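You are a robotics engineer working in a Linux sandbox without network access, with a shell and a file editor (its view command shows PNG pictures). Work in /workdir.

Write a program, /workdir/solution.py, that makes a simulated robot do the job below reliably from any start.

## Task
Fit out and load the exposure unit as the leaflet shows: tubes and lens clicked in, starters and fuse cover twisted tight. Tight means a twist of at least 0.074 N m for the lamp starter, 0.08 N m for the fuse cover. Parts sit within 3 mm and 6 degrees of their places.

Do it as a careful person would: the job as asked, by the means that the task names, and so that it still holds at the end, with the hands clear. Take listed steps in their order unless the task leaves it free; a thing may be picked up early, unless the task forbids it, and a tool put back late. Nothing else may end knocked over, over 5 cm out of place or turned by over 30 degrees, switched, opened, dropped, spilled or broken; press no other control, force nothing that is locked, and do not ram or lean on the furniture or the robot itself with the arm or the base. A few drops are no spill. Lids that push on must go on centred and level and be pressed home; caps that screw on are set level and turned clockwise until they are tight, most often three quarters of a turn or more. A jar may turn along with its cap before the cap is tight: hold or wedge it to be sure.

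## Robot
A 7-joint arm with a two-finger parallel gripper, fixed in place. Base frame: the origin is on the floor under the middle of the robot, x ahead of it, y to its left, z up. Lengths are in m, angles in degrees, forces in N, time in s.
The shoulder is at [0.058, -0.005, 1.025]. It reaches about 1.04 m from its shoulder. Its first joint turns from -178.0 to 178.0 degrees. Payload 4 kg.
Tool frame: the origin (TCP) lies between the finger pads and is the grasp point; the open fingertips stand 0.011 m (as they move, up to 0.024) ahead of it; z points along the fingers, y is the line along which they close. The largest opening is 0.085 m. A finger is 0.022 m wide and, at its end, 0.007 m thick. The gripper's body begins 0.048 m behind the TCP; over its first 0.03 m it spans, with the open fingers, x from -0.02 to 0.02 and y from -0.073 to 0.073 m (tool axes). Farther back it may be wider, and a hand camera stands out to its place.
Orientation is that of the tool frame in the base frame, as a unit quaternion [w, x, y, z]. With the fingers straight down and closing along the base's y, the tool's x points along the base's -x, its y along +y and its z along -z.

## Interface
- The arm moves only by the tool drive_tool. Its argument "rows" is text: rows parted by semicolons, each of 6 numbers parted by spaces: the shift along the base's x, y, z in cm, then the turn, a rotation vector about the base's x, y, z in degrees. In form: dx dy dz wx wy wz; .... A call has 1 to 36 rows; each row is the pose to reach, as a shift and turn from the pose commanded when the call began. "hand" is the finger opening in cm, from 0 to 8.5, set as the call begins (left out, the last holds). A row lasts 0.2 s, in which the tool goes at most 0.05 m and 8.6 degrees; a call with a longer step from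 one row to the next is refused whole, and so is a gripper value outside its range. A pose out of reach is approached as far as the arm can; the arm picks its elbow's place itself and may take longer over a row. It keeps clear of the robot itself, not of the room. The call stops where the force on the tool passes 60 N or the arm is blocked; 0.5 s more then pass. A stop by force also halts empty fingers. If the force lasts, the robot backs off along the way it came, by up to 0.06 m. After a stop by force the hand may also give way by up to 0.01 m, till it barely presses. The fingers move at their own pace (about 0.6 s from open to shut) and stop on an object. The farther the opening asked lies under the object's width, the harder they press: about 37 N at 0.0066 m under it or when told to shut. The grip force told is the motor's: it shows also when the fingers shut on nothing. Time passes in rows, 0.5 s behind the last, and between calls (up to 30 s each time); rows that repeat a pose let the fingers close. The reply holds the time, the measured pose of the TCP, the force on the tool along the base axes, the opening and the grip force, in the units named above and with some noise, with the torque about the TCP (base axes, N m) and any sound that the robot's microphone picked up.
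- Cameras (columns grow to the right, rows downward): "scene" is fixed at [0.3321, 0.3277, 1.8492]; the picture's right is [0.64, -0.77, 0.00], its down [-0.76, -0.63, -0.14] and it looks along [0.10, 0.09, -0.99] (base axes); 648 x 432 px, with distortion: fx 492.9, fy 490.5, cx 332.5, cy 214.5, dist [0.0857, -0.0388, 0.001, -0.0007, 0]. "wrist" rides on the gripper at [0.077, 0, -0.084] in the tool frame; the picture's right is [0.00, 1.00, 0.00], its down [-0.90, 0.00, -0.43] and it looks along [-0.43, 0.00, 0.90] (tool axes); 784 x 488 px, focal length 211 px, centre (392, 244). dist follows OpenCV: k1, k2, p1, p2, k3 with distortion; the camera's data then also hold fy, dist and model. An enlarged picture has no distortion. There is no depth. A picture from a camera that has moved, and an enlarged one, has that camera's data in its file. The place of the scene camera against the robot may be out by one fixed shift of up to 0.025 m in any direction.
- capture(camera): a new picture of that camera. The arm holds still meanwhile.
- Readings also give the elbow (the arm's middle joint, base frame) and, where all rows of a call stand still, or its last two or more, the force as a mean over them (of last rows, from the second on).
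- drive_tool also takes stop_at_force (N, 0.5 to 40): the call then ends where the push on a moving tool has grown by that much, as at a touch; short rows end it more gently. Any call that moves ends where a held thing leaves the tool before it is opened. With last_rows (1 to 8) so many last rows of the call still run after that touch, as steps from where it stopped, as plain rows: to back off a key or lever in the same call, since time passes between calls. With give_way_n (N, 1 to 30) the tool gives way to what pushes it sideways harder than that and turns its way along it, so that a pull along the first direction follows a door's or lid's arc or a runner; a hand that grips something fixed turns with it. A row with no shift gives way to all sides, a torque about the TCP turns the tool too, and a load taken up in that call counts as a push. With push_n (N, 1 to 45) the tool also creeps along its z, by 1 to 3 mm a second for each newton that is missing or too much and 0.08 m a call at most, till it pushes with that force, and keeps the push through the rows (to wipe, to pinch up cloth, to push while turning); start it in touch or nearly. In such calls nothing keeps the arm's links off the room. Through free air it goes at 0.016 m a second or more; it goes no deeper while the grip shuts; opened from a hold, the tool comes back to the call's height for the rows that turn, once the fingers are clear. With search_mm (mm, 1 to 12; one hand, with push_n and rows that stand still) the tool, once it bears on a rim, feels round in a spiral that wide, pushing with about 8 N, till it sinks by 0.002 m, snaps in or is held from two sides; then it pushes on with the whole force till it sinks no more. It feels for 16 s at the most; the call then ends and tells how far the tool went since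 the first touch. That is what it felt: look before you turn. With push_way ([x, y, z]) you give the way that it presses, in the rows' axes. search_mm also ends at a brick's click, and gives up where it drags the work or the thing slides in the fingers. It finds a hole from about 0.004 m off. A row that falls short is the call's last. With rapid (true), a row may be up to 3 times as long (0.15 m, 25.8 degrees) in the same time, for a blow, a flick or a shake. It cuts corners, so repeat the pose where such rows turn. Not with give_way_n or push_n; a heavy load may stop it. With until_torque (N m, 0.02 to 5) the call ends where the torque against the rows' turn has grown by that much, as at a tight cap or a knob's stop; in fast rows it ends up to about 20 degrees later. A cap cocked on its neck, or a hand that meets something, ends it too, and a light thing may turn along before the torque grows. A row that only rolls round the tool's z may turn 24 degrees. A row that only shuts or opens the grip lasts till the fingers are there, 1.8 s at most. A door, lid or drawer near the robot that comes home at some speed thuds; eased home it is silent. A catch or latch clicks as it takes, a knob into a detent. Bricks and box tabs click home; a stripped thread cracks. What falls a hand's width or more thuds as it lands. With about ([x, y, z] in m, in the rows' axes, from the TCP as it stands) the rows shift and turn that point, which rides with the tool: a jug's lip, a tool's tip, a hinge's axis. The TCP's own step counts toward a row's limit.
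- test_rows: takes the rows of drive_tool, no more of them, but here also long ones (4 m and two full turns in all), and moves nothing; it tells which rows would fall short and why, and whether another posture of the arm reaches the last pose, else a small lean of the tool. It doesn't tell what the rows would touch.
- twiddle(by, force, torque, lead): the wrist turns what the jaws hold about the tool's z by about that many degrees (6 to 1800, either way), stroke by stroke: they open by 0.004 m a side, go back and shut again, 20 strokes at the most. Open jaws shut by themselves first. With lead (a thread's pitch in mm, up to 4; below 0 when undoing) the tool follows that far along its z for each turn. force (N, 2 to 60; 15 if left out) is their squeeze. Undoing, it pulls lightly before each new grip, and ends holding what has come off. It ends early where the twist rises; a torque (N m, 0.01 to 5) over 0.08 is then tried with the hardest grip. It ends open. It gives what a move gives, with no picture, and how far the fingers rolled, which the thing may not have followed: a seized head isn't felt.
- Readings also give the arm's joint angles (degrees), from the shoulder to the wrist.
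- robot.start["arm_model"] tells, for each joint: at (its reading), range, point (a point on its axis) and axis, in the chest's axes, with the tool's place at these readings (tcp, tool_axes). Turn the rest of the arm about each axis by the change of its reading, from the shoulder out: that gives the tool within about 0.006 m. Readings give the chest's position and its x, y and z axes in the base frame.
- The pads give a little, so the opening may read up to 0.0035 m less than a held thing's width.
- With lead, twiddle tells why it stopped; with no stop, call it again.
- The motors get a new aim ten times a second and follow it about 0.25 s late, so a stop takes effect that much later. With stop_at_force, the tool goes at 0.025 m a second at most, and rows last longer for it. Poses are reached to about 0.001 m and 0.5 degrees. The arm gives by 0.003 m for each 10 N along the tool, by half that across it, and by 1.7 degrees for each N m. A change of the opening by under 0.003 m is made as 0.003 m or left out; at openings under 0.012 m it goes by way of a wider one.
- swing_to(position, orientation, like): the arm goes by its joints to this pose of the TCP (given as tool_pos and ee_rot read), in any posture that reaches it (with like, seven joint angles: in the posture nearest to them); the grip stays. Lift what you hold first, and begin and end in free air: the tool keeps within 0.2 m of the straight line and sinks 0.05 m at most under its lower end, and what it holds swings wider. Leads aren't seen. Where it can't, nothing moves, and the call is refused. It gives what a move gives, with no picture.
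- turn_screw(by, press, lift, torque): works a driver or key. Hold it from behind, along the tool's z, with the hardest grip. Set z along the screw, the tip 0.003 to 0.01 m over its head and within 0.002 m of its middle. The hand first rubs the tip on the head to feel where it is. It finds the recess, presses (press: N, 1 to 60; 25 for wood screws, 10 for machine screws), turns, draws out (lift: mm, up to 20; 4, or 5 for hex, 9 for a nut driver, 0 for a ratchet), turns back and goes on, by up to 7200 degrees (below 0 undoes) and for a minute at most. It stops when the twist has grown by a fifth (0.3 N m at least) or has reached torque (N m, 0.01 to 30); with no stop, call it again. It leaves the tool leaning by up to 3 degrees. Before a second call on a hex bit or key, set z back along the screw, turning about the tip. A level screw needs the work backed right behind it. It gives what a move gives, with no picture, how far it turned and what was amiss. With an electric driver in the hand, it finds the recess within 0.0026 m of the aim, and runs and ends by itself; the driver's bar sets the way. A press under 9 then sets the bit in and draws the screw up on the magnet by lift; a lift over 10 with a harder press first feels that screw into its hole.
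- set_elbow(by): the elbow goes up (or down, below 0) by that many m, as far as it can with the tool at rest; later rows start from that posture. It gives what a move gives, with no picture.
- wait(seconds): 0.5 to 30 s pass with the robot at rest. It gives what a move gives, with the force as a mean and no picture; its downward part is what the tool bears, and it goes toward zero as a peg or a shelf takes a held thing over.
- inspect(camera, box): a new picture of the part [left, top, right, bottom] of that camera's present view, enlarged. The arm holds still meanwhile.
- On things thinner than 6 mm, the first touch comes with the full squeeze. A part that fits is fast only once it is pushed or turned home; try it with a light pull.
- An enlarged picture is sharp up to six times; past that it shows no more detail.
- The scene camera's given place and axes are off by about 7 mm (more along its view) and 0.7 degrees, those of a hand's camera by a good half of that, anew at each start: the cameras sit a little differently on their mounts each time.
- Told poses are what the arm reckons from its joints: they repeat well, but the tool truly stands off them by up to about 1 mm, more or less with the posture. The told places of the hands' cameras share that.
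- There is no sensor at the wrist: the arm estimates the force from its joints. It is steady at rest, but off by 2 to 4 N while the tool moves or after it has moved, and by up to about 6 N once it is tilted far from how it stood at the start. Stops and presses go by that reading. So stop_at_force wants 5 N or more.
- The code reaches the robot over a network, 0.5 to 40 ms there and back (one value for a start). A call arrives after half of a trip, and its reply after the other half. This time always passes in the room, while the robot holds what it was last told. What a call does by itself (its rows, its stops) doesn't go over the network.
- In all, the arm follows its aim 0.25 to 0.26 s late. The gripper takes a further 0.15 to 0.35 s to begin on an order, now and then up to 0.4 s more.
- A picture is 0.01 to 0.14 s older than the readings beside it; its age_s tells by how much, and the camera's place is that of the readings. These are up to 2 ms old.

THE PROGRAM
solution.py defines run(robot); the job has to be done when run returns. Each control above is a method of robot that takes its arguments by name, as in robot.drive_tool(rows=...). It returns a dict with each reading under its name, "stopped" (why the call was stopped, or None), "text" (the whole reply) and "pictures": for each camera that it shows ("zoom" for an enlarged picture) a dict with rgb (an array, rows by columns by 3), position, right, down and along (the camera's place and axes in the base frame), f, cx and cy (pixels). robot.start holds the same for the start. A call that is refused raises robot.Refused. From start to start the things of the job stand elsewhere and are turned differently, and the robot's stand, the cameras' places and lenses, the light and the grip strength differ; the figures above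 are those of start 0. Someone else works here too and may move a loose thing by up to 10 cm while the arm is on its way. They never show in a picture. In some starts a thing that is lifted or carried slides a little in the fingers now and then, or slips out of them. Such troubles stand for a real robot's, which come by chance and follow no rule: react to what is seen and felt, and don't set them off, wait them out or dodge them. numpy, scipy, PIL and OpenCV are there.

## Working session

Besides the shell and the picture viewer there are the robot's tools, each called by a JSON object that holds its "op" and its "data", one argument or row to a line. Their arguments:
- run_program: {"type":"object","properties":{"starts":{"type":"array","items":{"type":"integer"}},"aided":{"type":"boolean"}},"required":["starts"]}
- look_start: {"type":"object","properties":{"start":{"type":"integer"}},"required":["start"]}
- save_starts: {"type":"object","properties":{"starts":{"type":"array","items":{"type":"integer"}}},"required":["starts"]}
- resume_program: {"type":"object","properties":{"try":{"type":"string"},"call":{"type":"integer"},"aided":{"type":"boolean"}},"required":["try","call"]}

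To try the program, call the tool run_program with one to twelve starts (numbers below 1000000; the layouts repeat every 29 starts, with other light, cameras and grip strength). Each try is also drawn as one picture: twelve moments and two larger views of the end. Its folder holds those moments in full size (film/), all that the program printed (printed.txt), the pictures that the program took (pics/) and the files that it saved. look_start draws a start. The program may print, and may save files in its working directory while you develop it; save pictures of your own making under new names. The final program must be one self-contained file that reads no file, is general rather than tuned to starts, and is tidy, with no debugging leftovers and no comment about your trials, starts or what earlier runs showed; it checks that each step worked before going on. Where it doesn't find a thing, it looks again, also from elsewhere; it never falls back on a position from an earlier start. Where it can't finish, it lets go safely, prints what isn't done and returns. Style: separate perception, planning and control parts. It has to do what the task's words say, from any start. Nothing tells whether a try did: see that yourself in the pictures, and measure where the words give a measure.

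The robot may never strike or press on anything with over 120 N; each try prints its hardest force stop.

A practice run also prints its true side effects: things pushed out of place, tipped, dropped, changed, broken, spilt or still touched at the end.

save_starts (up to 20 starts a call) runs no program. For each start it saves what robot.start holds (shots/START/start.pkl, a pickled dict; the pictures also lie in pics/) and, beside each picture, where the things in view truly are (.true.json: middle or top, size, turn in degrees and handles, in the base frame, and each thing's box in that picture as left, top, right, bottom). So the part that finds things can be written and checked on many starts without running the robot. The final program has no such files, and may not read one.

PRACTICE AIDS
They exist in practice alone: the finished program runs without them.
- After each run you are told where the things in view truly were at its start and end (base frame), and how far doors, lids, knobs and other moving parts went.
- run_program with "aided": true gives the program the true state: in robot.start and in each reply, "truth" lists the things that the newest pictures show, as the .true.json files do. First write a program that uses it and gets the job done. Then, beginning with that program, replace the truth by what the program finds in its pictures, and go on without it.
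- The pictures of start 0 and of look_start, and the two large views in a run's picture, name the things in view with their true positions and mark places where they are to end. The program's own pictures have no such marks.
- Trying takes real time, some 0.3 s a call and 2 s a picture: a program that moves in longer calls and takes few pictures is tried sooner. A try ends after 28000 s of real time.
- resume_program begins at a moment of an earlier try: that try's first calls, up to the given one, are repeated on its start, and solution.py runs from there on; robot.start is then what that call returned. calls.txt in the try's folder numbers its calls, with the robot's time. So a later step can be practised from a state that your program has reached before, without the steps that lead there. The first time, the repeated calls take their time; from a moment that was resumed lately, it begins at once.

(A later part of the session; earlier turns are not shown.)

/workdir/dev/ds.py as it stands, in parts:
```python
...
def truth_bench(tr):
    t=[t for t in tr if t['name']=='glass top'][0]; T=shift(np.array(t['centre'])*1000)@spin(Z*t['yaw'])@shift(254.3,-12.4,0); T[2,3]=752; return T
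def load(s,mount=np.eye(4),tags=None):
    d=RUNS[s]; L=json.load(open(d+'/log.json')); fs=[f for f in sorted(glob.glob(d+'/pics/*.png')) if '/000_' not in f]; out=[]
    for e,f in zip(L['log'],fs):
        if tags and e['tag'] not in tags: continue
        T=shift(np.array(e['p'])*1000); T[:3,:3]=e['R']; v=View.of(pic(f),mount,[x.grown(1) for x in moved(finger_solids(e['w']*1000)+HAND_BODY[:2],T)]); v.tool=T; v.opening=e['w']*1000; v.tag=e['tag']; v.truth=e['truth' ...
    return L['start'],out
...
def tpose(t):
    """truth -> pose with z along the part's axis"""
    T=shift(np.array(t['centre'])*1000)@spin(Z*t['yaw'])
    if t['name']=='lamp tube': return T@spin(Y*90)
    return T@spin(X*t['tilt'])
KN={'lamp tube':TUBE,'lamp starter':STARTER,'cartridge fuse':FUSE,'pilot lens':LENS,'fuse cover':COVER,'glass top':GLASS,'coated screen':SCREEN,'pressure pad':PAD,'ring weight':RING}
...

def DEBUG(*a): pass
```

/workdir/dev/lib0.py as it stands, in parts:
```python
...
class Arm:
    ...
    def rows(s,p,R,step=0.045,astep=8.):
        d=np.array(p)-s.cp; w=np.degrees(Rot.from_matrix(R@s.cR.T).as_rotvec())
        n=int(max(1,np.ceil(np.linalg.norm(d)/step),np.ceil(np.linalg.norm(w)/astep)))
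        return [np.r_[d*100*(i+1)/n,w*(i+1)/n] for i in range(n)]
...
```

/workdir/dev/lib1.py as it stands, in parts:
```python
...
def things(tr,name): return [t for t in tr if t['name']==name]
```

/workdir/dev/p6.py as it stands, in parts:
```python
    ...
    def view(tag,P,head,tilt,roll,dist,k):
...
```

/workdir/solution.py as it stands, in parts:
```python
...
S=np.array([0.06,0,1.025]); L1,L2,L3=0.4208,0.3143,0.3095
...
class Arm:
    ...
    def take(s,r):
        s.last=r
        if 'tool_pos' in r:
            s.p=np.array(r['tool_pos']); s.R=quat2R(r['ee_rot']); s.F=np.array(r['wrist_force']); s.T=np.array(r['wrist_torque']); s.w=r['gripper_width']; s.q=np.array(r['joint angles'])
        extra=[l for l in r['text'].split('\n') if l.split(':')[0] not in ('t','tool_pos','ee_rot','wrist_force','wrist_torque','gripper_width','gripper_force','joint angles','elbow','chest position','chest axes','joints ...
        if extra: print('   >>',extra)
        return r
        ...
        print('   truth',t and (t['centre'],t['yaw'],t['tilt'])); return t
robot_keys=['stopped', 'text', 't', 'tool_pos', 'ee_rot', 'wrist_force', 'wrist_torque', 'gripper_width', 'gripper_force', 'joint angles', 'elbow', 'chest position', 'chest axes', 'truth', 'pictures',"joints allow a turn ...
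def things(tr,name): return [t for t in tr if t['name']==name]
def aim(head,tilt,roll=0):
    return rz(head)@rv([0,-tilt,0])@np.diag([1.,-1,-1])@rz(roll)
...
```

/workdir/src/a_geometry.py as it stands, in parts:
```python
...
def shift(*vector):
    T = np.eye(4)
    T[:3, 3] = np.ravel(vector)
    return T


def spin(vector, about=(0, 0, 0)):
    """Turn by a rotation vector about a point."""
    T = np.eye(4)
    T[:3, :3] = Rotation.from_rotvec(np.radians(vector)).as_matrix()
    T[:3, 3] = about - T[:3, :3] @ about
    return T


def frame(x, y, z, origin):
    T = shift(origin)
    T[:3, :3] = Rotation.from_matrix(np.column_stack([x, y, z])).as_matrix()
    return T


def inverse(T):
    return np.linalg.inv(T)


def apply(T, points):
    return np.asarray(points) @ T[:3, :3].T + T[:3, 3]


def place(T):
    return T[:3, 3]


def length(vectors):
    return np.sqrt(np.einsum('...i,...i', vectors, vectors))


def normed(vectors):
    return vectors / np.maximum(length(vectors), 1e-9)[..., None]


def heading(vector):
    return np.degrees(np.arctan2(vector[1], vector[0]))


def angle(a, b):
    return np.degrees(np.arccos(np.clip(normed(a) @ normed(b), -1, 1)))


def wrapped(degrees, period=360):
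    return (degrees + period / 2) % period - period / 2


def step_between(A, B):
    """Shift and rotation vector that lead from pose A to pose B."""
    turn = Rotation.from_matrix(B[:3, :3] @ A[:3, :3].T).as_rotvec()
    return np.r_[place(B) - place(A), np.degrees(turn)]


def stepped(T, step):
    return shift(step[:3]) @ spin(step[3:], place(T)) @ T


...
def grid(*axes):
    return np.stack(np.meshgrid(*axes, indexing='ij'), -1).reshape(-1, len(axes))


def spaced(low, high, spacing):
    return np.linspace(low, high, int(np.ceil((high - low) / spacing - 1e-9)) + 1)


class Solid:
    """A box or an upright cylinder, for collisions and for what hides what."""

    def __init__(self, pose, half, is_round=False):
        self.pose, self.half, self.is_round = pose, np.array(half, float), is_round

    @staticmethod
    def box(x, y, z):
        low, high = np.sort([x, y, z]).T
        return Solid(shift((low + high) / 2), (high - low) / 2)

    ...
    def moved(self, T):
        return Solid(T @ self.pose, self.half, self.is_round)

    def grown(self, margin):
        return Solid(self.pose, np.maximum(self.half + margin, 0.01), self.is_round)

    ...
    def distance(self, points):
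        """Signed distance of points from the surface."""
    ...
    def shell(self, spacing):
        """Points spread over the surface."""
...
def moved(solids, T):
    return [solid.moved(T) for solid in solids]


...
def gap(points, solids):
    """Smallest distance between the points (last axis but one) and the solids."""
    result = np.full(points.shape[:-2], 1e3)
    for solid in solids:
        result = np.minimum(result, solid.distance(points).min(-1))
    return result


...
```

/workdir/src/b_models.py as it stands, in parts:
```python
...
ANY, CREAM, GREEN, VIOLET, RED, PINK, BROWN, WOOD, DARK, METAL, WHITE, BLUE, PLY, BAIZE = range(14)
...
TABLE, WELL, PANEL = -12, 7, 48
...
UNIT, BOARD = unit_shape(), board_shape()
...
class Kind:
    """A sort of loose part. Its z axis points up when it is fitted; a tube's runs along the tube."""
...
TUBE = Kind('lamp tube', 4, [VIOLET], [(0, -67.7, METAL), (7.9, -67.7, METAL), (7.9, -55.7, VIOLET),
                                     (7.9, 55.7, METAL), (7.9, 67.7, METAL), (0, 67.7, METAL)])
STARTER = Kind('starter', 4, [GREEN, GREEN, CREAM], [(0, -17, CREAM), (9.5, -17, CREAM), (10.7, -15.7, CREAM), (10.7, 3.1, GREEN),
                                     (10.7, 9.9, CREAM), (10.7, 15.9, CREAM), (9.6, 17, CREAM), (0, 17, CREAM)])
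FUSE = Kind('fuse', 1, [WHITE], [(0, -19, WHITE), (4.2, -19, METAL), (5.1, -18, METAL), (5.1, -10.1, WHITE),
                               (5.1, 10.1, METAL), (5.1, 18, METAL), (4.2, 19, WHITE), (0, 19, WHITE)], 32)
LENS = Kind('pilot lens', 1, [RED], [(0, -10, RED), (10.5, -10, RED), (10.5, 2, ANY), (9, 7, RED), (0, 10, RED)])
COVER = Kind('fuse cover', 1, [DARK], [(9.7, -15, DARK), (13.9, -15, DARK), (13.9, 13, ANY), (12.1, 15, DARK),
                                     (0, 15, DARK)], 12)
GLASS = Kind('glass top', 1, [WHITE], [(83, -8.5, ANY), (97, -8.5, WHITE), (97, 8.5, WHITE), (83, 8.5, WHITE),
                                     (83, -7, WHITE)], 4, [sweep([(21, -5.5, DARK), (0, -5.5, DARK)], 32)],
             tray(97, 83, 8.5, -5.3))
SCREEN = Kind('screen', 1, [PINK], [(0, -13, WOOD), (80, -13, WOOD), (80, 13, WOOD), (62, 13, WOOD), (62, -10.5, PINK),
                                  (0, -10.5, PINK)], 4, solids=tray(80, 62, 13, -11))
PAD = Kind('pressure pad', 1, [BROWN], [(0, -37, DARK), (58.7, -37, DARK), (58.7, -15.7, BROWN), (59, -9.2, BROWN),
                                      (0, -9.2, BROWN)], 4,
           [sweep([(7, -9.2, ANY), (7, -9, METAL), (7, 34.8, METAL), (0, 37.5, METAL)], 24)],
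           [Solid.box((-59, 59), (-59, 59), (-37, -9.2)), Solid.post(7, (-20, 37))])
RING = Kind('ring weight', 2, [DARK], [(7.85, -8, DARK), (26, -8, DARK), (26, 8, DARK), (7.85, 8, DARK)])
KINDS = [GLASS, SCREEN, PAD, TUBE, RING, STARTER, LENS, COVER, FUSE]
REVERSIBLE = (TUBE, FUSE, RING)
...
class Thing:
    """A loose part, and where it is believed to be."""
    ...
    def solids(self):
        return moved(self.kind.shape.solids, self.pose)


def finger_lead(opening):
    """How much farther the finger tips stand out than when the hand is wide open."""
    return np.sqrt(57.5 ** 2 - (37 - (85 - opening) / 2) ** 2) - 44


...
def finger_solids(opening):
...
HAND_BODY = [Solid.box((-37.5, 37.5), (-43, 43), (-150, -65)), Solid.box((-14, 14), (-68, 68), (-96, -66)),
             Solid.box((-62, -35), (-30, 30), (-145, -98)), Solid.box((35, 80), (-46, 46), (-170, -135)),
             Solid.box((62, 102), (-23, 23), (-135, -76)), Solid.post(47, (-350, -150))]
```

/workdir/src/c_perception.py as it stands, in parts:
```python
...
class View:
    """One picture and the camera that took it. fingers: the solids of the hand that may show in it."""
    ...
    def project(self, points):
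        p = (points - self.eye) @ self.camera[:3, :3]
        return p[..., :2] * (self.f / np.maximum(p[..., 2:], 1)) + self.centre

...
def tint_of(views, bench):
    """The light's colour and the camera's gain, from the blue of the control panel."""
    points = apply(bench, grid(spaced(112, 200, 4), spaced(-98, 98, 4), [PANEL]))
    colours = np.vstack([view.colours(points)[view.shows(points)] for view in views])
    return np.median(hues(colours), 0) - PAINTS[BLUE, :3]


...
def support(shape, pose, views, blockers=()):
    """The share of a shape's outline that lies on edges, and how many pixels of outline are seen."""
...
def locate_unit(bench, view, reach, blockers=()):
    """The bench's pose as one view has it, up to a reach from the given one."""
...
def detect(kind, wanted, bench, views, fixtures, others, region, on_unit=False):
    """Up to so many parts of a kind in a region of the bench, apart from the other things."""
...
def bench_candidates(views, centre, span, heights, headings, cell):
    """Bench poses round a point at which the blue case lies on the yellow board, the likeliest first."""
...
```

```bash
cd /workdir; cat > src/d_planning.py <<'E'


# =====================================================================================
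# Planning
# =====================================================================================

SHOULDER = np.array([60.0, 0, 1025])
UPPER_ARM, FOREARM, WRIST = 420.8, 314.3, 309.5
DOWN = spin(X * 180)
STAND_OFF, HOVER = 45, 14
TWIST_STEP = 15


class Seat:
    """Where a part belongs in the bench frame. depth: how far it goes in. torque: the twist that locks it."""

    def __init__(self, kind, at, depth, clicks=False, torque=0.0, pitch=0.0, turn=0, slack=0):
        self.kind, self.pose = kind, shift(at) @ spin(Y * 90 * (kind is TUBE))
        self.depth, self.clicks, self.slack = depth, clicks, slack
        self.torque, self.pitch, self.turn = torque, pitch, turn

    @property
    def thread(self):
        return self.pitch * self.turn / 360


SEATS = [*(Seat(TUBE, (0, y, 26), 18, clicks=True) for y in CLIP_ROWS),
         *(Seat(STARTER, (*at, 65), 8.5, torque=0.074, pitch=4, turn=90) for at in SOCKETS),
         Seat(FUSE, (*POST, 67), 24.5, slack=5), Seat(LENS, (*STUB, 58), 9, clicks=True),
         Seat(COVER, (*POST, 78), 23, torque=0.08, pitch=2, turn=720),
         Seat(GLASS, (0, 0, 56.5), 7), Seat(SCREEN, (0, 0, 64.2), 14), Seat(PAD, (0, 0, 90.2), 24),
         Seat(RING, (0, 0, 89), 46.5), Seat(RING, (0, 0, 105), 30.5)]


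class World:
    """What is known of the bench and the things on it."""

    def __init__(self, bench):
        self.bench, self.things = bench, []

    @property
    def fixtures(self):
        return moved(UNIT.solids + BOARD.solids[:2], self.bench)

    def others(self, thing):
        return [other for other in self.things if other is not thing]

    def blockers(self, without=None):
        return self.fixtures + [solid for thing in self.others(without) for solid in thing.solids]

    def obstacles(self, without=None):
        return self.blockers(without) + moved(BOARD.solids[2:] + [TABLE_TOP] + KEEP_OUT, self.bench)


def posture(tools):
    """The distance from shoulder to wrist and the seven joint angles, with the elbow up."""
    x, z = tools[..., :3, 0], tools[..., :3, 2]
    way = tools[..., :3, 3] - z * WRIST - SHOULDER
    span, along, side = length(way), normed(way), normed(np.cross(Z, way))
    bend = np.arccos(np.clip((span ** 2 + FOREARM ** 2 - UPPER_ARM ** 2) / (2 * span * FOREARM), -1, 1))[..., None]
    forearm = along * np.cos(bend) - np.cross(along, side) * np.sin(bend)
    upper_arm, hinge = normed(way - forearm * FOREARM), normed(np.cross(forearm, z))
    joints = [np.arctan2(way[..., 1], way[..., 0]), np.arctan2(dot(upper_arm, np.cross(side, Z)), upper_arm[..., 2]),
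              0 * span, np.arccos(np.clip(dot(upper_arm, forearm), -1, 1)),
              -np.arctan2(dot(z, side), dot(z, np.cross(side, forearm))), np.arccos(np.clip(dot(z, forearm), -1, 1)),
              np.arctan2(dot(x, hinge), dot(x, np.cross(z, hinge)))]
    return span, np.degrees(np.stack(joints, -1))


def ramp(value, easy, limit):
    """A cost that is 0 up to the easy value, 1 at the limit and endless beyond it."""
    share = np.maximum((value - easy) / (limit - easy), 0)
    return np.where(share > 1, np.inf, share ** 2)


def strain(tools):
    span, joints = posture(tools)
    swivel, bend, roll = np.abs(np.moveaxis(joints[..., 4:], -1, 0))
    return (ramp(span, 680, 720) + ramp(span, 350, 285) + ramp(swivel, 45, 100) + ramp(bend, 35, 15)
            + ramp(bend, 92, 110) + ramp(roll, 100, 150))


def tilt(tools):
    return np.degrees(np.arccos(np.clip(-tools[..., 2, 2], -1, 1)))


def hand_cloud(opening, closed=None):
    """Points on the hand; with the finger tips also where they stand when closed to the second opening."""
    sections = [(opening, back) for back in (0, 3, 7, 13, 20, 28, 38, 49, 62, 78)] + [(closed or opening, 0)]
    points = []
    for width, back in sections:
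        wide, thick = np.interp(back, [38, 49], [11, 19.5]), np.interp(back, [0, 7, 49], [7, 12, 39])
        level = finger_lead(width) + 11 - back
        points.append(Solid.box((-wide, wide), (width / 2, width / 2 + thick), (level, level)).shell(6 + back / 12))
    points = np.vstack(points)
    return np.vstack([points, points * [1, -1, 1], BODY_CLOUD])


BODY_CLOUD = np.vstack([solid.shell(40 if solid.is_round else 18) for solid in HAND_BODY])


def clearances(cloud, tools, solids, enough=10.0):
    """For each tool pose and solid, the room between them; the hand's body counts as a little bigger than it is."""
    points = (cloud @ tools[:, :3, :3].transpose(0, 2, 1) + tools[:, None, :3, 3]).reshape(-1, 3)
    allowance = np.clip(-0.06 * cloud[:, 2], 0, 6)
    room = np.full((len(tools), len(solids)), enough)
    extents = [np.abs(solid.pose[:3, :3]) @ solid.half + enough + 6 for solid in solids]
    for k, (solid, extent) in enumerate(zip(solids, extents)):
        near = np.flatnonzero(points[:, 2] < solid.pose[2, 3] + extent[2])
        for axis in (0, 1):
            near = near[np.abs(points[near, axis] - solid.pose[axis, 3]) < extent[axis]]
        np.minimum.at(room[:, k], near // len(cloud), solid.distance(points[near]) - allowance[near % len(cloud)])
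    return room


def awkwardness(cloud, tools, obstacles, steepest):
    """The cost of working at each of the tool poses: for lean, reach and nearness to things."""
    cost = 1.5 * ramp(tilt(tools), 0, steepest) + strain(tools)
    cost += np.maximum(strain(shift(40 * Z) @ tools), strain(tools @ shift(-STAND_OFF * Z)))
    flat, tools = cost.reshape(-1), tools.reshape(-1, 4, 4)
    for points in (cloud[cloud[:, 2] > cloud[:, 2].max() - 2], cloud):
        open_ones = np.flatnonzero(np.isfinite(flat))
        for batch in np.array_split(open_ones, len(open_ones) * len(points) // 200000 + 1):
            room = clearances(points, tools[batch], obstacles)
            flat[batch] += np.where(room.min(1) < 0.8, np.inf, (points is cloud) * (2 / np.maximum(room, 0.8) - 0.2).sum(1))
    return cost


class Grips:
    """The ways to hold a kind of part: tool poses in the part's frame, with their costs.

    face: the points (x, z) that the pads may bear on. noses: how far down the part the pads may reach.
    bites: how far they may reach past the part's axis.
    """

    def __init__(self, width, face, noses, slants, bites=(), sides=(np.eye(4),), balance=None):
        self.width, tip = width, finger_lead(width) + 11
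        face, tools, holds, offsets = np.insert(face, 1, 0, axis=1), [], [], []
        for slant in slants:
            sine, cosine = np.sin(np.radians(slant)), np.cos(np.radians(slant))
            for nose in noses:
                for bite in [11 * cosine + 5 * sine] + list(bites) * (slant >= 25):
                    tool = shift(11 * cosine - bite, 0, nose + 11 * sine) @ spin(Y * slant) @ DOWN @ shift(-tip * Z)
                    for side in sides:
                        flipped = side[2, 2] < 0
                        x, _, z = apply(inverse(tool), face * (-1 if flipped else 1)).T
                        bearing = np.clip(np.min([11 - np.abs(x), tip - z, z - tip + 37], 0) / 3, 0, 1)
                        for roll in (0, 180):
                            tools.append(side @ tool @ spin(Z * roll))
                            holds.append(bearing.sum())
                            offsets.append(0 if balance is None else bearing @ face[:, balance] / max(bearing.sum(), 1))
        holds = np.array(holds) / min(max(holds), 16 * len(set(face[:, 0])))
        costs = 2.5 * ramp(holds, 1, 0.25) + (np.array(offsets) / 6) ** 2
        self.tools, self.costs = np.array(tools)[np.isfinite(costs)], costs[np.isfinite(costs)]


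def axis_line(low, high):
    return grid([0.0], np.arange(low, high + 0.5))


def bar_face(low, high):
    return grid(np.arange(-20, 21, 2.0), np.arange(low, high + 0.5))


ANY_SLANT, EITHER_END = [0, 8, 16, 24, 31, 38, 45, 52, 60, 75, 90], [np.eye(4), spin(Y * 180)]
GRIPS = {
    TUBE: Grips(15.8, axis_line(-30, 30), [-11], [90, 80, 70, 60], [6.3, 8.5], balance=2),
    STARTER: Grips(21.2, axis_line(-15, 15), [-11, -5, -1, 4], ANY_SLANT, [6, 8.5], EITHER_END),
    FUSE: Grips(10.2, axis_line(-18, 18), [-11, -4, 2, 5, 8], ANY_SLANT, [3.5]),
    LENS: Grips(21, axis_line(-10, 2), [-14, -8, -6.5, -4.5], ANY_SLANT, [6, 8.5], EITHER_END),
    COVER: Grips(27, axis_line(-14, 13), [-11, -6, -1], ANY_SLANT, [8.5, 11], EITHER_END),
    RING: Grips(52, axis_line(-8, 8), [-6, -4], ANY_SLANT[:-2]),
    PAD: Grips(14, axis_line(-6, 34), [4, 12], ANY_SLANT[:6], sides=[spin(Z * a) for a in range(0, 90, 15)]),
    GLASS: Grips(14, bar_face(-4, 8), [-3.5, -0.5], ANY_SLANT[:5], balance=0,
                 sides=[spin(Z * a) @ shift(90 * Y) @ spin(Z * b) for a in range(0, 360, 90) for b in (0, 180)]),
    SCREEN: Grips(18, bar_face(-9, 13), [-8, -2, 2.5], ANY_SLANT[:6], balance=0,
                  sides=[shift(71 * Y) @ spin(Z * b) for b in (0, 180)])}


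def likenesses(kind, pose):
    """The poses in which a part looks and fits the same, in anticlockwise order about its axis."""
    if not kind.square:
        axis = pose[:3, 2]
        side = normed(np.cross(Z, axis)) if abs(axis[2]) < 0.999 else pose[:3, 1]
        pose = frame(np.cross(side, axis), side, axis, place(pose))
    step = 360 if kind is GLASS else 90 if kind.square else 7.5 if kind is TUBE else TWIST_STEP
    return np.array([pose @ end @ spin(Z * a) for end in EITHER_END[:1 + (kind in REVERSIBLE)]
                     for a in np.arange(0, 360, step)])


class Move:
    """One pick and place. start and goal are poses of the part, grip is the tool's pose in the part's frame."""

    def __init__(self, thing, start, grip, goal, seat, cost):
        self.thing, self.start, self.grip, self.goal, self.seat, self.cost = thing, start, grip, goal, seat, cost


class Planner:
    """Finds the next move for one thing; for one that is in the hand, with the grip that it has."""

    def __init__(self, world, thing, grip=None):
        self.world, self.thing, self.kind = world, thing, thing.kind
        self.obstacles, grips = world.obstacles(thing), GRIPS[thing.kind]
        self.cloud = hand_cloud(grips.width + 8, grips.width)
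        if grip is not None:
            self.grips, self.costs, self.starts = grip[None], np.zeros(1), thing.pose[None]
            return
        starts = likenesses(self.kind, thing.pose)
        costs = awkwardness(self.cloud, starts @ grips.tools[:, None], self.obstacles, 62) + grips.costs[:, None]
        usable = np.isfinite(costs.min(1))
        self.grips, self.costs, self.starts = grips.tools[usable], costs.min(1)[usable], starts[costs.argmin(1)[usable]]

    def move_to(self, pose, seat=None):
        """The cheapest move to a pose, or None."""
        goals = likenesses(self.kind, pose)
        twisted = seat is not None and seat.torque > 0
        tools = shift(Z * (seat.slack if seat else 0)) @ goals @ self.grips[:, None]
        costs = awkwardness(self.cloud, tools, self.obstacles, 33 if twisted else 62)
        if twisted:
            ahead = np.maximum.accumulate([np.roll(costs, k, 1) for k in range(9)])
            costs = np.minimum(ahead[8], ahead[3] + 1.5)
        costs = costs + self.costs[:, None]
        if not np.isfinite(costs).any():
            return None
        grip, goal = np.unravel_index(costs.argmin(), costs.shape)
        return Move(self.thing, self.starts[grip], self.grips[grip], goals[goal], seat, costs.min())

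    def free_spots(self, count):
        """Roomy places on the board, within easy reach and not far from the thing."""
        size = self.kind.shape.radius
        spots = apply(self.world.bench, grid(*(spaced(low + size + 20, high - size - 20, 12) for low, high in (BOARD_X, BOARD_Y)), [0]))
        room = gap(spots[:, None] + Z * 14, [s for s in self.obstacles if gap(s.pose[None, :3, 3], [Solid(self.world.bench, (2e3, 2e3, 0.1))]) > 0
                                            and place(s.pose)[2] > place(self.world.bench)[2]]) - size
        cost = (2 * ramp(room, 70, 10) + length(spots - place(self.thing.pose)) / 300
                + ramp(np.abs(length((spots - SHOULDER)[:, :2]) - 560), 60, 200))
        for _ in range(count):
            best = cost.argmin()
            if np.isfinite(cost[best]):
                yield spots[best]
            cost[length(spots - spots[best]) < 55] = np.inf

    def standing(self):
        """Moves that stand the thing upright on a free spot."""
        if self.kind is not TUBE:
            for spot in self.free_spots(4):
                yield self.move_to(shift(spot + Z * self.kind.half - place(self.world.bench)) @ self.world.bench)

    def lying(self):
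        """Moves that lay the thing on a free spot, with its top where a leaning hand can get at it."""
        if not self.kind.square:
            for spot in self.free_spots(3):
                for turn in (115, 150, 210, 245):
                    pose = shift(spot + Z * self.kind.radius) @ spin(Z * (heading(spot - SHOULDER) + turn)) @ spin(Y * 90)
                    move = self.move_to(pose)
                    if move:
                        tools = pose @ spin(Y * -45) @ DOWN @ np.array([shift(-20 * Z) @ spin(Z * a) for a in (0, 180)])
                        move.cost += min(awkwardness(self.cloud, tools, self.obstacles[:0] + [s for s in self.obstacles if place(s.pose)[2] > place(self.world.bench)[2]], 62).min(), 6)
                        yield move

    def toward(self, seat):
        """The move into the seat or else, where that is awkward, one to where the thing can be gripped better."""
        upright = self.kind is not TUBE and (abs if self.kind in REVERSIBLE else float)(self.thing.pose[2, 2]) > 0.85
        direct = self.move_to(self.world.bench @ seat.pose, seat)
        if direct and (upright or direct.cost < 6):
            return direct
        staged = cheapest(self.standing())
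        if staged:
            staged.cost += 3
        move = cheapest([direct, staged]) or cheapest(self.lying())
        return move

    def aside(self):
        return cheapest(self.standing()) or cheapest(self.lying())


def cheapest(moves):
    return min(filter(None, moves), key=lambda move: move.cost, default=None)


def widest_opening(tool, width, obstacles):
    """The finger opening for a grip: wide, as far as there is room."""
    for opening in np.minimum(width + np.array([24, 18, 13]), 85):
        if clearances(hand_cloud(opening), (tool @ shift(-2 * Z))[None], obstacles).min() > 2.5:
            return opening
    return width + 9


def twist_range(tool, axis_point, width, obstacles):
    """How far the hand can turn clockwise, and anticlockwise, about an upright axis."""
    cloud, angles = hand_cloud(width + 8, width), np.arange(5, 305, 5)
    limits = []
    for way in (-1, 1):
        tools = np.array([spin(Z * way * a, axis_point) @ tool for a in angles])
        free = np.isfinite(strain(tools)) & (clearances(cloud, tools, obstacles).min(1) > 0.5)
        limits.append(5 * np.argmin(np.r_[free, False]))
    return limits


def leaning(lean, facing):
    """The tool pointing down with the camera toward a heading, then leant by a rotation vector."""
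    return spin(lean) @ spin(Z * facing) @ DOWN


def attitude(tool, last_joint):
    """The lean and the heading of a tool pose; the heading counts whole turns as the last joint does."""
    lean = normed(np.cross(-Z, tool[:3, 2])) * tilt(tool)
    near = heading(place(tool) - tool[:3, 2] * WRIST - SHOULDER) + last_joint
    return lean, near + wrapped(heading((spin(-lean) @ tool)[:3, 0]) - near)


def eased(tool):
    """The tool leant about its TCP until the wrist is neither too far from the shoulder nor too near."""
    for _ in range(40):
        span = posture(tool)[0]
        if 280 <= span <= 721:
            break
        tool = spin(normed(np.cross(place(tool) - SHOULDER, Z)) * np.sign(span - 500), place(tool)) @ tool
    return tool


def straight(start, goal, pace, swing=8.0):
    """Poses along the straight way, at most so many mm and degrees apart."""
    step = step_between(start, goal)
    count = int(max(length(step[:3]) / pace, length(step[3:]) / swing)) + 1
    return [stepped(start, step * k / count) for k in range(1, count + 1)]


def route(start, last_joint, goal, cloud, obstacles, pace):
    """Poses that lead up, across at the lowest safe height, and down."""
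    ends = np.array([np.r_[place(tool), *lean, facing] for tool, (lean, facing) in
                     ((start, attitude(start, last_joint)), (goal, attitude(goal, posture(goal)[1][6])))])
    way = ends[1] - ends[0]
    count = int(max(length(way[:3]) / pace, (length(way[3:6]) + abs(way[6])) / 7.5)) + 1
    line = [shift(row[:3]) @ leaning(row[3:6], row[6]) for row in np.linspace(*ends, count + 1)]
    for level in ends[:, 2].min() + np.arange(0, 400, 12):
        across = [eased(shift(Z * max(level - tool[2, 3], 0)) @ tool) for tool in line]
        dense = [pose for a, b in zip(across, across[1:]) for pose in straight(a, b, 14, 4)]
        if clearances(cloud, np.array(across[:1] + dense), obstacles, 11.0).min() > 10:
            break
    poses = straight(start, across[0], 20) * (1 + 0)
    poses += poses[-1:] + [pose for a, b in zip(across, across[1:]) for pose in straight(a, b, 45)]
    return poses + poses[-1:] + straight(across[-1], goal, 14)


def viewpoint(target, eye, mount, present, obstacles, cloud, facing=None):
    """A tool pose that brings the wrist camera near the given eye point, with the target well in view."""
    outward = heading(target - SHOULDER)
    leans = [lean for lean in grid(*[np.arange(-48, 49, 12)] * 2, [0]) if length(lean) < 62]
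    facings = outward + np.arange(-135, 136, 22.5) if facing is None else facing + np.arange(-45, 46, 15)
    turns = np.array([spin(lean) for lean in leans])[:, None] @ np.array([leaning(0 * Z, f) for f in facings])
    inward = -spin(Z * outward)[:3, 0]
    offsets = np.array([inward * a + Z * b for a in (0, 30, 60, 100, 150, 220, -40, -90) for b in (0, 35, 70)])
    tools = np.repeat(turns[None], len(offsets), 0)
    tools[..., :3, 3] = (eye + offsets)[:, None, None] - turns[..., :3, :3] @ place(mount)
    ray = np.einsum('o...ij,oi->o...j', tools[..., :3, :3], normed(target - eye - offsets))
    cost = (strain(tools) + 0.5 * ramp(tilt(tools), 0, 62) + (length(offsets) / 40)[:, None, None]
            + ramp(np.abs(ray[..., 0]), 0, 0.2) + ramp(np.abs(ray[..., 1]), 0, 0.6) + ramp(ray[..., 2], 0.7, 0.6))
    if facing is None:
        cost += 0.6 * (1 - tools[..., :3, 0] @ present[:3, 0])
    else:
        cost += ((facings - facing) / 20) ** 2
    tools = tools.reshape(-1, 4, 4)[np.argsort(cost, None)[:min(np.isfinite(cost).sum(), 600)]]
    for batch in np.array_split(tools, 20):
        clear = batch[clearances(cloud, batch, obstacles, 16.0).min(1) > 15]
        if len(clear):
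            return clear[0]
    return None
E
python - <<'E'
p='/workdir/src/a_geometry.py'; s=open(p).read()
s=s.replace("""def length(vectors):
    return np.sqrt(np.einsum('...i,...i', vectors, vectors))
""","""def dot(a, b):
    return np.einsum('...i,...i', a, b)


def length(vectors):
    return np.sqrt(dot(vectors, vectors))
""")
open(p,'w').write(s)
E
cat > dev/u3.py <<'E'
from ds import *
for k,g in GRIPS.items(): print(k.name,len(g.costs),g.costs.min(),np.median(g.costs))
def world_of(s):
    tr=json.load(open(f'/workdir/shots/{s}/pics/000_scene.true.json')); tr=tr if isinstance(tr,list) else tr['things']
    tw=json.load(open(f'/workdir/shots/{s}/pics/000_wrist.true.json')); tw=tw if isinstance(tw,list) else tw['things']
    tr=tr+[t for t in tw if all(t['centre']!=u['centre'] for u in tr)]
    W=World(truth_bench(tr))
    for t in tr:
        if t['name'] in KN:
            k=KN[t['name']]; T=tpose(t)
            if k is not TUBE: T=shift(0.5*Z)@T
            if k is GLASS: T=shift(place(T))@spin(Z*heading(W.bench[:3,0]))
            W.things.append(Thing(k,T))
    return W
if __name__=='__main__':
  for s in map(int,sys.argv[1:]):
    W=world_of(s); out=[]; t0=time.process_time()
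    for seat in SEATS:
        c=[t for t in W.things if t.kind is seat.kind and not t.fitted]
        if not c: out.append('-'); continue
        o=seat.kind.name.split()[-1][:4]+':'
        for n in range(4):
            m=cheapest(Planner(W,t).toward(seat) for t in c)
            if m is None: o+='NONE'; W.things.remove(c[0]); break
            o+='%s%.1f(%d,%d)'%('' if m.seat else 'S' if m.goal[2,2]**2>0.9 else 'L',m.cost,tilt(m.start@m.grip),tilt(m.goal@m.grip)); m.thing.pose=m.goal; c=[m.thing]
            if m.seat: m.thing.fitted=True; break
        out.append(o)
    print(s,'%.0fs'%(time.process_time()-t0),' '.join(out),flush=True)
E
cd dev; export OMP_NUM_THREADS=1 OPENBLAS_NUM_THREADS=1; python --version; python -c "import numpy;print(numpy.__version__)"; python u3.py 0 8
```

```text
Python 3.13.15
2.3.5
lamp tube 24 1.03703064863362e-31 0.036703119931601885
starter 364 0.0 0.31651389608595987
fuse 124 0.0 0.27777777777777807
pilot lens 314 0.0 0.3592684858397349
fuse cover 300 0.0 0.06944444444444452
ring weight 36 0.0 0.5629769582299335
pressure pad 144 0.0 0.0
glass top 160 8.397296266812982e-36 0.756796096133862
screen 64 8.384109950271142e-35 0.7822201655426313
0 5s tube:0.4(0,22) tube:0.6(0,15) tube:1.1(15,7) tube:NONE star:3.3(23,23) star:S5.7(44,45)3.4(23,23) star:S5.7(37,51)2.4(15,15) star:S6.0(45,45)2.7(15,15) fuse:0.7(7,7) lens:3.2(8,8) cove:0.4(8,8) top:2.7(8,8) scre:3.8(15,15) pad:0.2(15,15) weig:1.3(15,15) weig:1.3(16,15)
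8 7s tube:1.1(7,15) tube:0.3(7,7) tube:2.4(17,12) tube:NONE star:L1.6(0,0)S6.5(51,37)0.1(0,0) star:L3.7(14,15)S6.5(51,37)0.4(0,0) star:S8.4(37,51)0.2(0,0) star:S9.0(40,51)0.4(0,0) fuse:L3.9(0,0)L3.2(0,0)L3.2(0,0)L3.2(0,0) lens:1.7(0,0) cove:L3.2(15,0)S6.6(37,51)0.3(0,0) top:1.5(0,0) scre:2.2(0,0) pad:0.0(0,0) weig:1.0(15,7) weig:1.0(16,7)
```

```bash
cd /workdir; python - <<'E'
p='/workdir/src/d_planning.py'; s=open(p).read()
s=s.replace("np.interp(back, [0, 7, 49], [7, 12, 39])","np.interp(back, [0, 7, 49, 78], [7, 12, 31, 31 + (85 - width) / 5])")
s=s.replace("z - tip + 37], 0) / 3, 0, 1)","z - tip + 37], 0) / 2.5, 0, 1)").replace("ramp(holds, 1, 0.25)","ramp(holds, 1, 0.2)").replace("ANY_SLANT, [3.5])","ANY_SLANT, [3.4, 4.1])")
open(p,'w').write(s)
E
cat > src/e_control.py <<'E'


# =====================================================================================
# Control
# =====================================================================================

WORK_AREA = ((-560, 660), (-264, 135))
TOUCH, HARDEST_PUSH = 6, 46


class Setback(Exception):
    """Something did not go as planned; the step can be tried again."""


class Arm:
    """The robot's arm and hand, in mm. aim is the pose last commanded, tool the pose last measured."""

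    def __init__(self, robot):
        self.robot = robot
        self.read(robot.start)
        self.aim = self.tool

    def read(self, reply):
        self.tool = shift(np.array(reply['tool_pos']) * 1000)
        self.tool[:3, :3] = Rotation.from_quat(np.roll(reply['ee_rot'], -1)).as_matrix()
        self.force, self.torque = np.array(reply['wrist_force']), np.array(reply['wrist_torque'])
        self.opening, self.last_joint = reply['gripper_width'] * 1000, reply['joint angles'][6]
        self.stopped, self.heard = reply['stopped'], str(reply.get('heard') or '')
        LOG(self, reply) #DBG

    def follow(self, poses, opening=None, **options):
        """Drives through the poses. Tells whether it came to their end."""
        if opening is not None:
            options['hand'] = float(np.clip(opening / 10, 0, 8.5))
        for first in range(0, len(poses), 36):
            batch = poses[first:first + 36]
            steps = [step_between(self.aim, pose) * np.repeat([0.1, 1], 3) for pose in batch]
            reply = self.robot.drive_tool(rows='; '.join(' '.join(f'{v:.3f}' for v in step) for step in steps), **options)
            self.read(reply)
            if self.stopped or 'out of reach' in reply['text']:
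                self.aim = self.tool
                return False
            self.aim = batch[-1]
        return True

    def slide(self, goal, pace=10, **options):
        return self.follow(straight(self.aim, goal, pace, 0.8 * min(pace, 10)), **options)

    def set_hand(self, opening):
        self.follow([self.aim], opening)

    def miss(self, goal):
        step = step_between(self.tool, goal)
        return max(length(step[:3]), length(step[3:]) * 1.5)

    def settle_at(self, goal):
        """Takes out what is left of the way to a pose in free air."""
        for _ in range(2):
            if 1.5 < self.miss(goal) < 25:
                self.aim = self.tool
                self.slide(goal)
        return self.miss(goal) < 3

    def swing(self, goal):
        """Goes by the joints, into the posture that the planner reckons with."""
        self.read(self.robot.swing_to(position=(place(goal) / 1000).tolist(), like=posture(goal)[1].tolist(),
                                      orientation=np.roll(Rotation.from_matrix(goal[:3, :3]).as_quat(), 1).tolist()))
        self.aim = self.tool

    def feel(self, goal, force=TOUCH):
        """Goes slowly toward a pose until something holds the tool up. Returns how far it still is."""
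        for _ in range(4):
            before = self.tool
            if self.slide(goal, 3, stop_at_force=force) or length(place(self.tool) - place(before)) < 1.5:
                break
            if length(place(goal) - place(self.tool)) < 1.2:
                break
        return length(place(goal) - place(self.tool))


class Worker:
    """Looks, moves and fits, and keeps the picture of the world up to date."""

    def __init__(self, robot):
        self.robot, self.arm, self.world = robot, Arm(robot), None
        self.held = self.grip = None
        self.lens = View.of(robot.start['pictures']['wrist'])
        self.rig = inverse(self.arm.tool) @ self.lens.camera
        self.mount, self.tint = np.eye(4), np.zeros(3)

    # ---- Getting about ----

    def cloud(self, opening=None):
        """Points on the hand and on what it holds."""
        clouds = [hand_cloud(width) for width in {self.arm.opening, opening or self.arm.opening}]
        if self.held:
            clouds += [solid.shell(9) for solid in moved(self.held.kind.shape.solids, inverse(self.grip))]
        return np.vstack(clouds)

    def travel(self, goal, opening=None):
        arm = self.arm
        for again in (False, True):
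            poses = route(arm.aim, arm.last_joint, goal, self.cloud(opening), self.world.obstacles(self.held),
                          28 if self.held else 42)
            arm.follow(poses, opening)
            self.check_grip()
            if arm.stopped:
                raise Setback(f'the arm was stopped on its way ({arm.stopped})')
            if arm.settle_at(goal):
                return
            if not again:
                self.change_posture(goal)
        raise Setback('the arm does not get there')

    def change_posture(self, goal):
        """Swings by the joints to high above a pose."""
        level = self.world.bench[2, 3] + 290
        self.arm.slide(eased(shift(Z * max(level - self.arm.aim[2, 3], 0)) @ self.arm.aim), 25)
        try:
            self.arm.swing(eased(shift(Z * max(level - goal[2, 3], 0)) @ goal))
        except self.robot.Refused:
            self.arm.read(self.robot.set_elbow(by=0.3))
            self.arm.aim = self.arm.tool

    # ---- Looking ----

    def photograph(self, points):
        """An enlarged wrist picture that takes in the points."""
        self.lens.camera = self.arm.tool @ self.rig @ self.mount
        full = np.array(self.lens.rgb.shape[1::-1])
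        pixels = np.clip(self.lens.project(points), 0, full)
        size = full * np.clip((np.ptp(pixels, axis=0) / full).max(), 1 / 6, 0.99)
        corner = np.clip((pixels.min(0) + pixels.max(0) - size) / 2, 0, full - size - 0.01)
        reply = self.robot.inspect(camera='wrist', box=[*corner.tolist(), *(corner + size).tolist()])
        hand = moved(finger_solids(self.arm.opening) + HAND_BODY[:2], self.arm.tool)
        SHOT(self, reply) #DBG
        return View.of(reply['pictures']['zoom'], self.mount, [solid.grown(1) for solid in hand], self.tint)

    def look(self, target, eye, points, facing=None):
        """Takes the camera to about an eye point and photographs the points round a target. Returns a list of views."""
        tool = viewpoint(target, eye, self.rig @ self.mount, self.arm.tool, self.world.obstacles(), self.cloud(), facing)
        if tool is None:
            return []
        self.travel(tool)
        return [self.photograph(points)]

    def find_bench(self):
        """Finds the unit roughly in the scene picture, then makes sure of it with the wrist camera."""
        views = [View.of(self.robot.start['pictures']['scene'])]
        for turn in (40, -80, 120, -160):
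            height = self.arm.tool[2, 3] if views is None else SHOULDER[2] - 275
            bench = bench_candidates(views, 0 * Z, 1000, [height], np.arange(0, 360, 4), 10)[0]
            self.world = World(bench)
            self.world.things.append(Thing(BLANK, bench))
            middle, corners = apply(bench, [50, -40, 20]), apply(bench, grid([-330, 430], [-220, 130], [0]))
            views = [view for x in (-60, 160) for view in self.look(middle, apply(bench, [x, -160, 400]), corners)]
            for rise, turns, cell in ((np.arange(-60, 61, 15), np.arange(-8, 9, 2), 6), (np.arange(-10, 11, 5), np.arange(-2, 3), 3)):
                bench = bench_candidates(views, place(bench), 12 * cell, bench[2, 3] + rise, heading(bench[:3, 0]) + turns, cell)[0]
            sightings = [locate_unit(bench, view, 12) for view in views]
            NOTE('bench', bench, [support(UNIT, seen, [view])[0] for seen, view in zip(sightings, views)]) #DBG
            if any(support(UNIT, seen, [view])[0] > 0.45 for seen, view in zip(sightings, views)):
                self.world.bench = bench
                return
            self.arm.follow(straight(self.arm.aim, shift(60 * Z) @ spin(Z * turn, SHOULDER) @ self.arm.aim, 40))
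            views += [View.of(self.robot.capture(camera='scene')['pictures']['scene'])]
        raise Setback('the exposure unit was not found')

    def calibrate(self):
        """Looks at the unit from all round, for its exact pose, the camera's mount and the light's colour."""
        bench, views = self.world.bench, []
        target = apply(bench, [55, 0, PANEL])
        outward = heading(target - SHOULDER)
        for side, slope, roll in ((0, 12, -110), (-60, 32, -100), (0, 40, 0), (0, 12, 0), (60, 32, 100), (0, 12, 110)):
            eye = target + 270 * (spin(Z * (outward + side)) @ spin(Y * -slope))[:3, 2]
            views += self.look(target, eye, ball(target, 125), outward + roll)
        sightings = [locate_unit(bench, view, 12) for view in views]
        for _ in range(2):
            supports = np.array([support(UNIT, seen, [view])[0] for seen, view in zip(sightings, views)])
            good = np.flatnonzero(supports > 0.8 * np.median(supports))
            bench, mount = calibrate(bench, [views[k] for k in good], [sightings[k] for k in good])
            sightings = [locate_unit(view.camera @ inverse(view.camera @ mount) @ bench, view, 2) for view in views]
        for view in views:
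            view.camera = view.camera @ mount
        NOTE('calibrated', bench, step_between(np.eye(4), mount), [support(UNIT, bench, [view])[0] for view in views]) #DBG
        self.world, self.mount, self.tint = World(bench), self.mount @ mount, tint_of(views, bench)

    def scan(self, region, height=290):
        """Pictures that cover a region of the bench."""
        bench, views = self.world.bench, []
        half = np.array([0.52, 0.42]) * height
        xs, ys = (spaced(min(low + h, (low + high) / 2), max(high - h, (low + high) / 2), 1.5 * h + 40) for (low, high), h in zip(region, half * [0.8, 0.9]))
        here = apply(inverse(bench), place(self.arm.tool))
        xs = xs[::-1] if here[0] > xs.mean() else xs
        for y in ys:
            for x in xs:
                views += self.look(apply(bench, [x, y, 0]), apply(bench, [x, y - 40, height]),
                                   apply(bench, grid(x + half[0] * np.r_[-1, 1], y + half[1] * np.r_[-1, 1], [0])),
                                   heading(bench[:3, 1]))
            xs = xs[::-1]
        return views

    def survey(self, region, height=290, on_unit=False):
        """Looks over a region and renews what is known of the loose parts in it."""
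        world = self.world
        views = self.scan(region, height)
        world.things = [thing for thing in world.things if thing.fitted or not inside(region, apply(inverse(world.bench), place(thing.pose)))]
        for kind in KINDS:
            wanted = kind.count - sum(thing.kind is kind for thing in world.things)
            if wanted:
                world.things += detect(kind, wanted, world.bench, views, world.fixtures, world.things, region, on_unit)
        NOTE('survey', self) #DBG
E
python - <<'E'
p='/workdir/src/a_geometry.py'; s=open(p).read()
s=s.replace('''class Solid:''','''def ball(centre, radius):
    """Some points on a sphere."""
    return centre + radius * normed(grid(*[[-1, 0, 1]] * 3))


def inside(region, point):
    return all(low <= value <= high for (low, high), value in zip(region, point))


class Solid:''')
open(p,'w').write(s)
p='/workdir/src/b_models.py'; s=open(p).read()
s=s.replace("KINDS = [GLASS","BLANK = Kind('anything', 0, [], [(0, 0, DARK), (1, 0, DARK), (1, 1, DARK)], solids=[Solid.box(*((-600, 700), (-300, 150), (0, 130)))])\nKINDS = [GLASS")
open(p,'w').write(s)
E
cat > dev/dbg.py <<'E'

import json as _json, time as _time, pickle as _pickle
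np.set_printoptions(precision=2,suppress=True,linewidth=200)
_S=dict(call=0,pic=0,truth=None,shots=[],w=None)
_KN={'lamp tube':TUBE,'lamp starter':STARTER,'cartridge fuse':FUSE,'pilot lens':LENS,'fuse cover':COVER,'glass top':GLASS,'coated screen':SCREEN,'pressure pad':PAD,'ring weight':RING}
def DEBUG(*a): pass
def _b(T):
    w=_S['w']
    return T if w is None or w.world is None else inverse(w.world.bench)@T
def LOG(arm,reply):
    _S['call']+=1
    extra=[l for l in reply['text'].split('\n') if l.split(':')[0] not in ('t','tool_pos','ee_rot','wrist_force','wrist_torque','gripper_width','gripper_force','joint angles','elbow','chest position','chest axes',"joints allow a turn about the tool's z of",'mean force','stops so far')]
    print('      #%d t%.0f'%(_S['call']-1,reply['t']),place(_b(arm.tool)).round(1),'F',arm.force.round(1),'T',arm.torque.round(3).tolist(),'w%.1f g%.0f'%(arm.opening,reply['gripper_force']),np.round(reply['joint angles']).astype(int),*extra)
def SHOT(w,reply):
    _S['call']+=1; _S['pic']+=1; _S['truth']=reply.get('truth'); _S['w']=w
    print('      #%d pic %d'%(_S['call']-1,_S['pic']))
    _S['shots'].append(dict(call=_S['call']-1,tool=w.arm.tool,opening=w.arm.opening,mount=w.mount,tint=w.tint,bench=w.world and w.world.bench,truth=_S['truth'],
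        things=[(t.kind.name,t.pose,t.fitted,t is w.held) for t in (w.world.things if w.world else [])],grip=w.grip))
def DUMP(): _pickle.dump(_S['shots'],open('shots.pkl','wb'))
def TRUE(kind,pose,truth=None):
    l=[t for t in (truth or _S['truth'] or []) if _KN.get(t['name']) is kind]
    if not l: return ''
    t=min(l,key=lambda t:length(np.array(t['centre'])*1000-place(pose))); B=_S['w'].world.bench
    return 'err %s true tilt %s yaw %.0f'%(((place(pose)-np.array(t['centre'])*1000)@B[:3,:3]).round(1),t['tilt'],wrapped(t['yaw']-heading(B[:3,0])))
def _fmt(a):
    if isinstance(a,Thing):
        T=_b(a.pose); return '<%s %s ax %s s%.2f %s>'%(a.kind.name,place(T).round(1),T[:3,2].round(2) if not a.kind.square else (round(angle(T[:3,2],Z),1),round(float(wrapped(heading(T[:3,0]),90)),1)),a.score,TRUE(a.kind,a.pose))
    if isinstance(a,Move):
        return 'move %s cost %.1f tilt %d->%d goal %s %s grip %s q7 %d->%d'%(a.thing.kind.name,a.cost,tilt(a.start@a.grip),tilt(a.goal@a.grip),place(_b(a.goal)).round(),'seat' if a.seat else 'stage',place(a.grip).round(1),posture(a.start@a.grip)[1][6],posture(a.goal@a.grip)[1][6])
    if isinstance(a,Worker):
        tr=[t for s in _S['shots'][::-1] for t in s['truth'] or []]; old=_S['truth']; _S['truth']=tr
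        r=''.join('\n   '+_fmt(t) for t in a.world.things if not t.fitted); _S['truth']=old; return r
    if isinstance(a,np.ndarray) and a.shape==(4,4): return '%s yaw %.2f'%(place(a).round(1),heading(a[:3,0]))
    if isinstance(a,list) and a and isinstance(a[0],float): return str(np.array(a))
    if isinstance(a,float): return '%.2f'%a
    return str(a)
def NOTE(*a): print('*','[%.0f]'%_time.process_time(),*map(_fmt,a))
E
cat > dev/build.py <<'E'
"""build.py [final | experiment.py]"""
import sys,glob
src=''.join(open(f).read() for f in sorted(glob.glob('/workdir/src/*.py')))
if sys.argv[1:]==['final']: src=''.join(l for l in src.splitlines(True) if '#DBG' not in l)
else:
    src+=open('/workdir/dev/dbg.py').read()
    for f in sys.argv[1:]: src+='\n'+open(f).read()
compile(src,'solution.py','exec'); open('/workdir/solution.py','w').write(src)
E
cat > dev/x1.py <<'E'
def run(robot):
    w=Worker(robot); _S['w']=w
    try:
        w.find_bench(); w.calibrate(); w.survey(WORK_AREA)
    finally: DUMP()
E
python dev/build.py dev/x1.py; sed -i 's/^def DEBUG(\*a): pass$/def DEBUG(*a): pass\ndef NOTE(*a): pass/' dev/ds.py
cat > dev/fake.py <<'E'
"""kinematic fake robot to catch coding errors (pictures are the start's)"""
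import sys,pickle,numpy as np
sys.path.insert(0,'/workdir'); import solution as S
from scipy.spatial.transform import Rotation
class R:
    class Refused(Exception): pass
    def __init__(s,n):
        s.start=pickle.load(open(f'/workdir/shots/{n}/start.pkl','rb')); s.T=S.Arm(s).tool; s.w=0.085; s.rig=S.inverse(s.T)@S.View.of(s.start['pictures']['wrist']).camera
    def rep(s):
        r=dict(s.start); r.update(tool_pos=s.T[:3,3]/1000,ee_rot=np.roll(Rotation.from_matrix(s.T[:3,:3]).as_quat(),1),gripper_width=s.w,text=''); r['joint angles']=S.posture(s.T)[1]; return r
    def drive_tool(s,rows,hand=None,**k):
        a=np.array([[float(x) for x in r.split()] for r in rows.split(';')]); assert len(a)<=36
        P=[s.T]+[S.stepped(s.T,r*[10,10,10,1,1,1]) for r in a]
        for p,q in zip(P,P[1:]):
            d=S.step_between(p,q); assert S.length(d[:3])<=50 and S.length(d[3:])<=8.6,d
        s.T=P[-1]
        if hand is not None: s.w=hand/100
        return s.rep()
    def inspect(s,camera,box):
        p=dict(s.start['pictures']['wrist']); C=s.T@s.rig; k=784/(box[2]-box[0]); print('   zoom %.1f'%k,np.round(box))
        p.update(position=C[:3,3]/1000,right=C[:3,0],down=C[:3,1],along=C[:3,2],f=p['f']*k,cx=(p['cx']-box[0])*k,cy=(p['cy']-box[1])*k); return dict(pictures=dict(zoom=p))
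r=R(int(sys.argv[1])); w=S.Worker(r); S._S['w']=w
b=S.bench_candidates([S.View.of(r.start['pictures']['scene'])],0*S.Z,1000,[750],np.arange(0,360,4),10)[0]; w.world=S.World(b); w.world.things.append(S.Thing(S.BLANK,b))
middle, corners = S.apply(b, [50, -40, 20]), S.apply(b, S.grid([-330, 430], [-220, 130], [0]))
views = [view for x in (-60, 160) for view in w.look(middle, S.apply(b, [x, -160, 400]), corners)]
try: w.calibrate()
except Exception as e: print(repr(e))
w.world=S.World(b); w.mount=np.eye(4); w.scan(S.WORK_AREA)
import time; print(time.process_time())
E
export OMP_NUM_THREADS=1 OPENBLAS_NUM_THREADS=1; python dev/fake.py 0
```

```text
      #0 t0 [ 541.8   40.3 1010.2] F [0. 0. 0.] T [0.0, 0.0, 0.0] w85.0 g0 [-26  35 -53  79  28  80 152]
      #1 t0 [ 541.8   40.3 1010.2] F [0. 0. 0.] T [0.0, 0.0, 0.0] w85.0 g0 [-26  35 -53  79  28  80 152]
      #2 t0 [  31.1 -111.8  352.4] F [0. 0. 0.] T [0.0, 0.0, 0.0] w85.0 g0 [58 29  0 62 21 76 98] Traceback (most recent call last):
  File "/workdir/dev/fake.py", line 25, in <module>
    views = [view for x in (-60, 160) for view in w.look(middle, S.apply(b, [x, -160, 400]), corners)]
                                                  ~~~~~~^^^^^^^^^^^^^^^^^^^^^^^^^^^^^^^^^^^^^^^^^^^^^
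  File "/workdir/solution.py", line 1322, in look
    self.travel(tool)
    ~~~~~~~~~~~^^^^^^
  File "/workdir/solution.py", line 1284, in travel
    self.check_grip()
    ^^^^^^^^^^^^^^^
AttributeError: 'Worker' object has no attribute 'check_grip'
```

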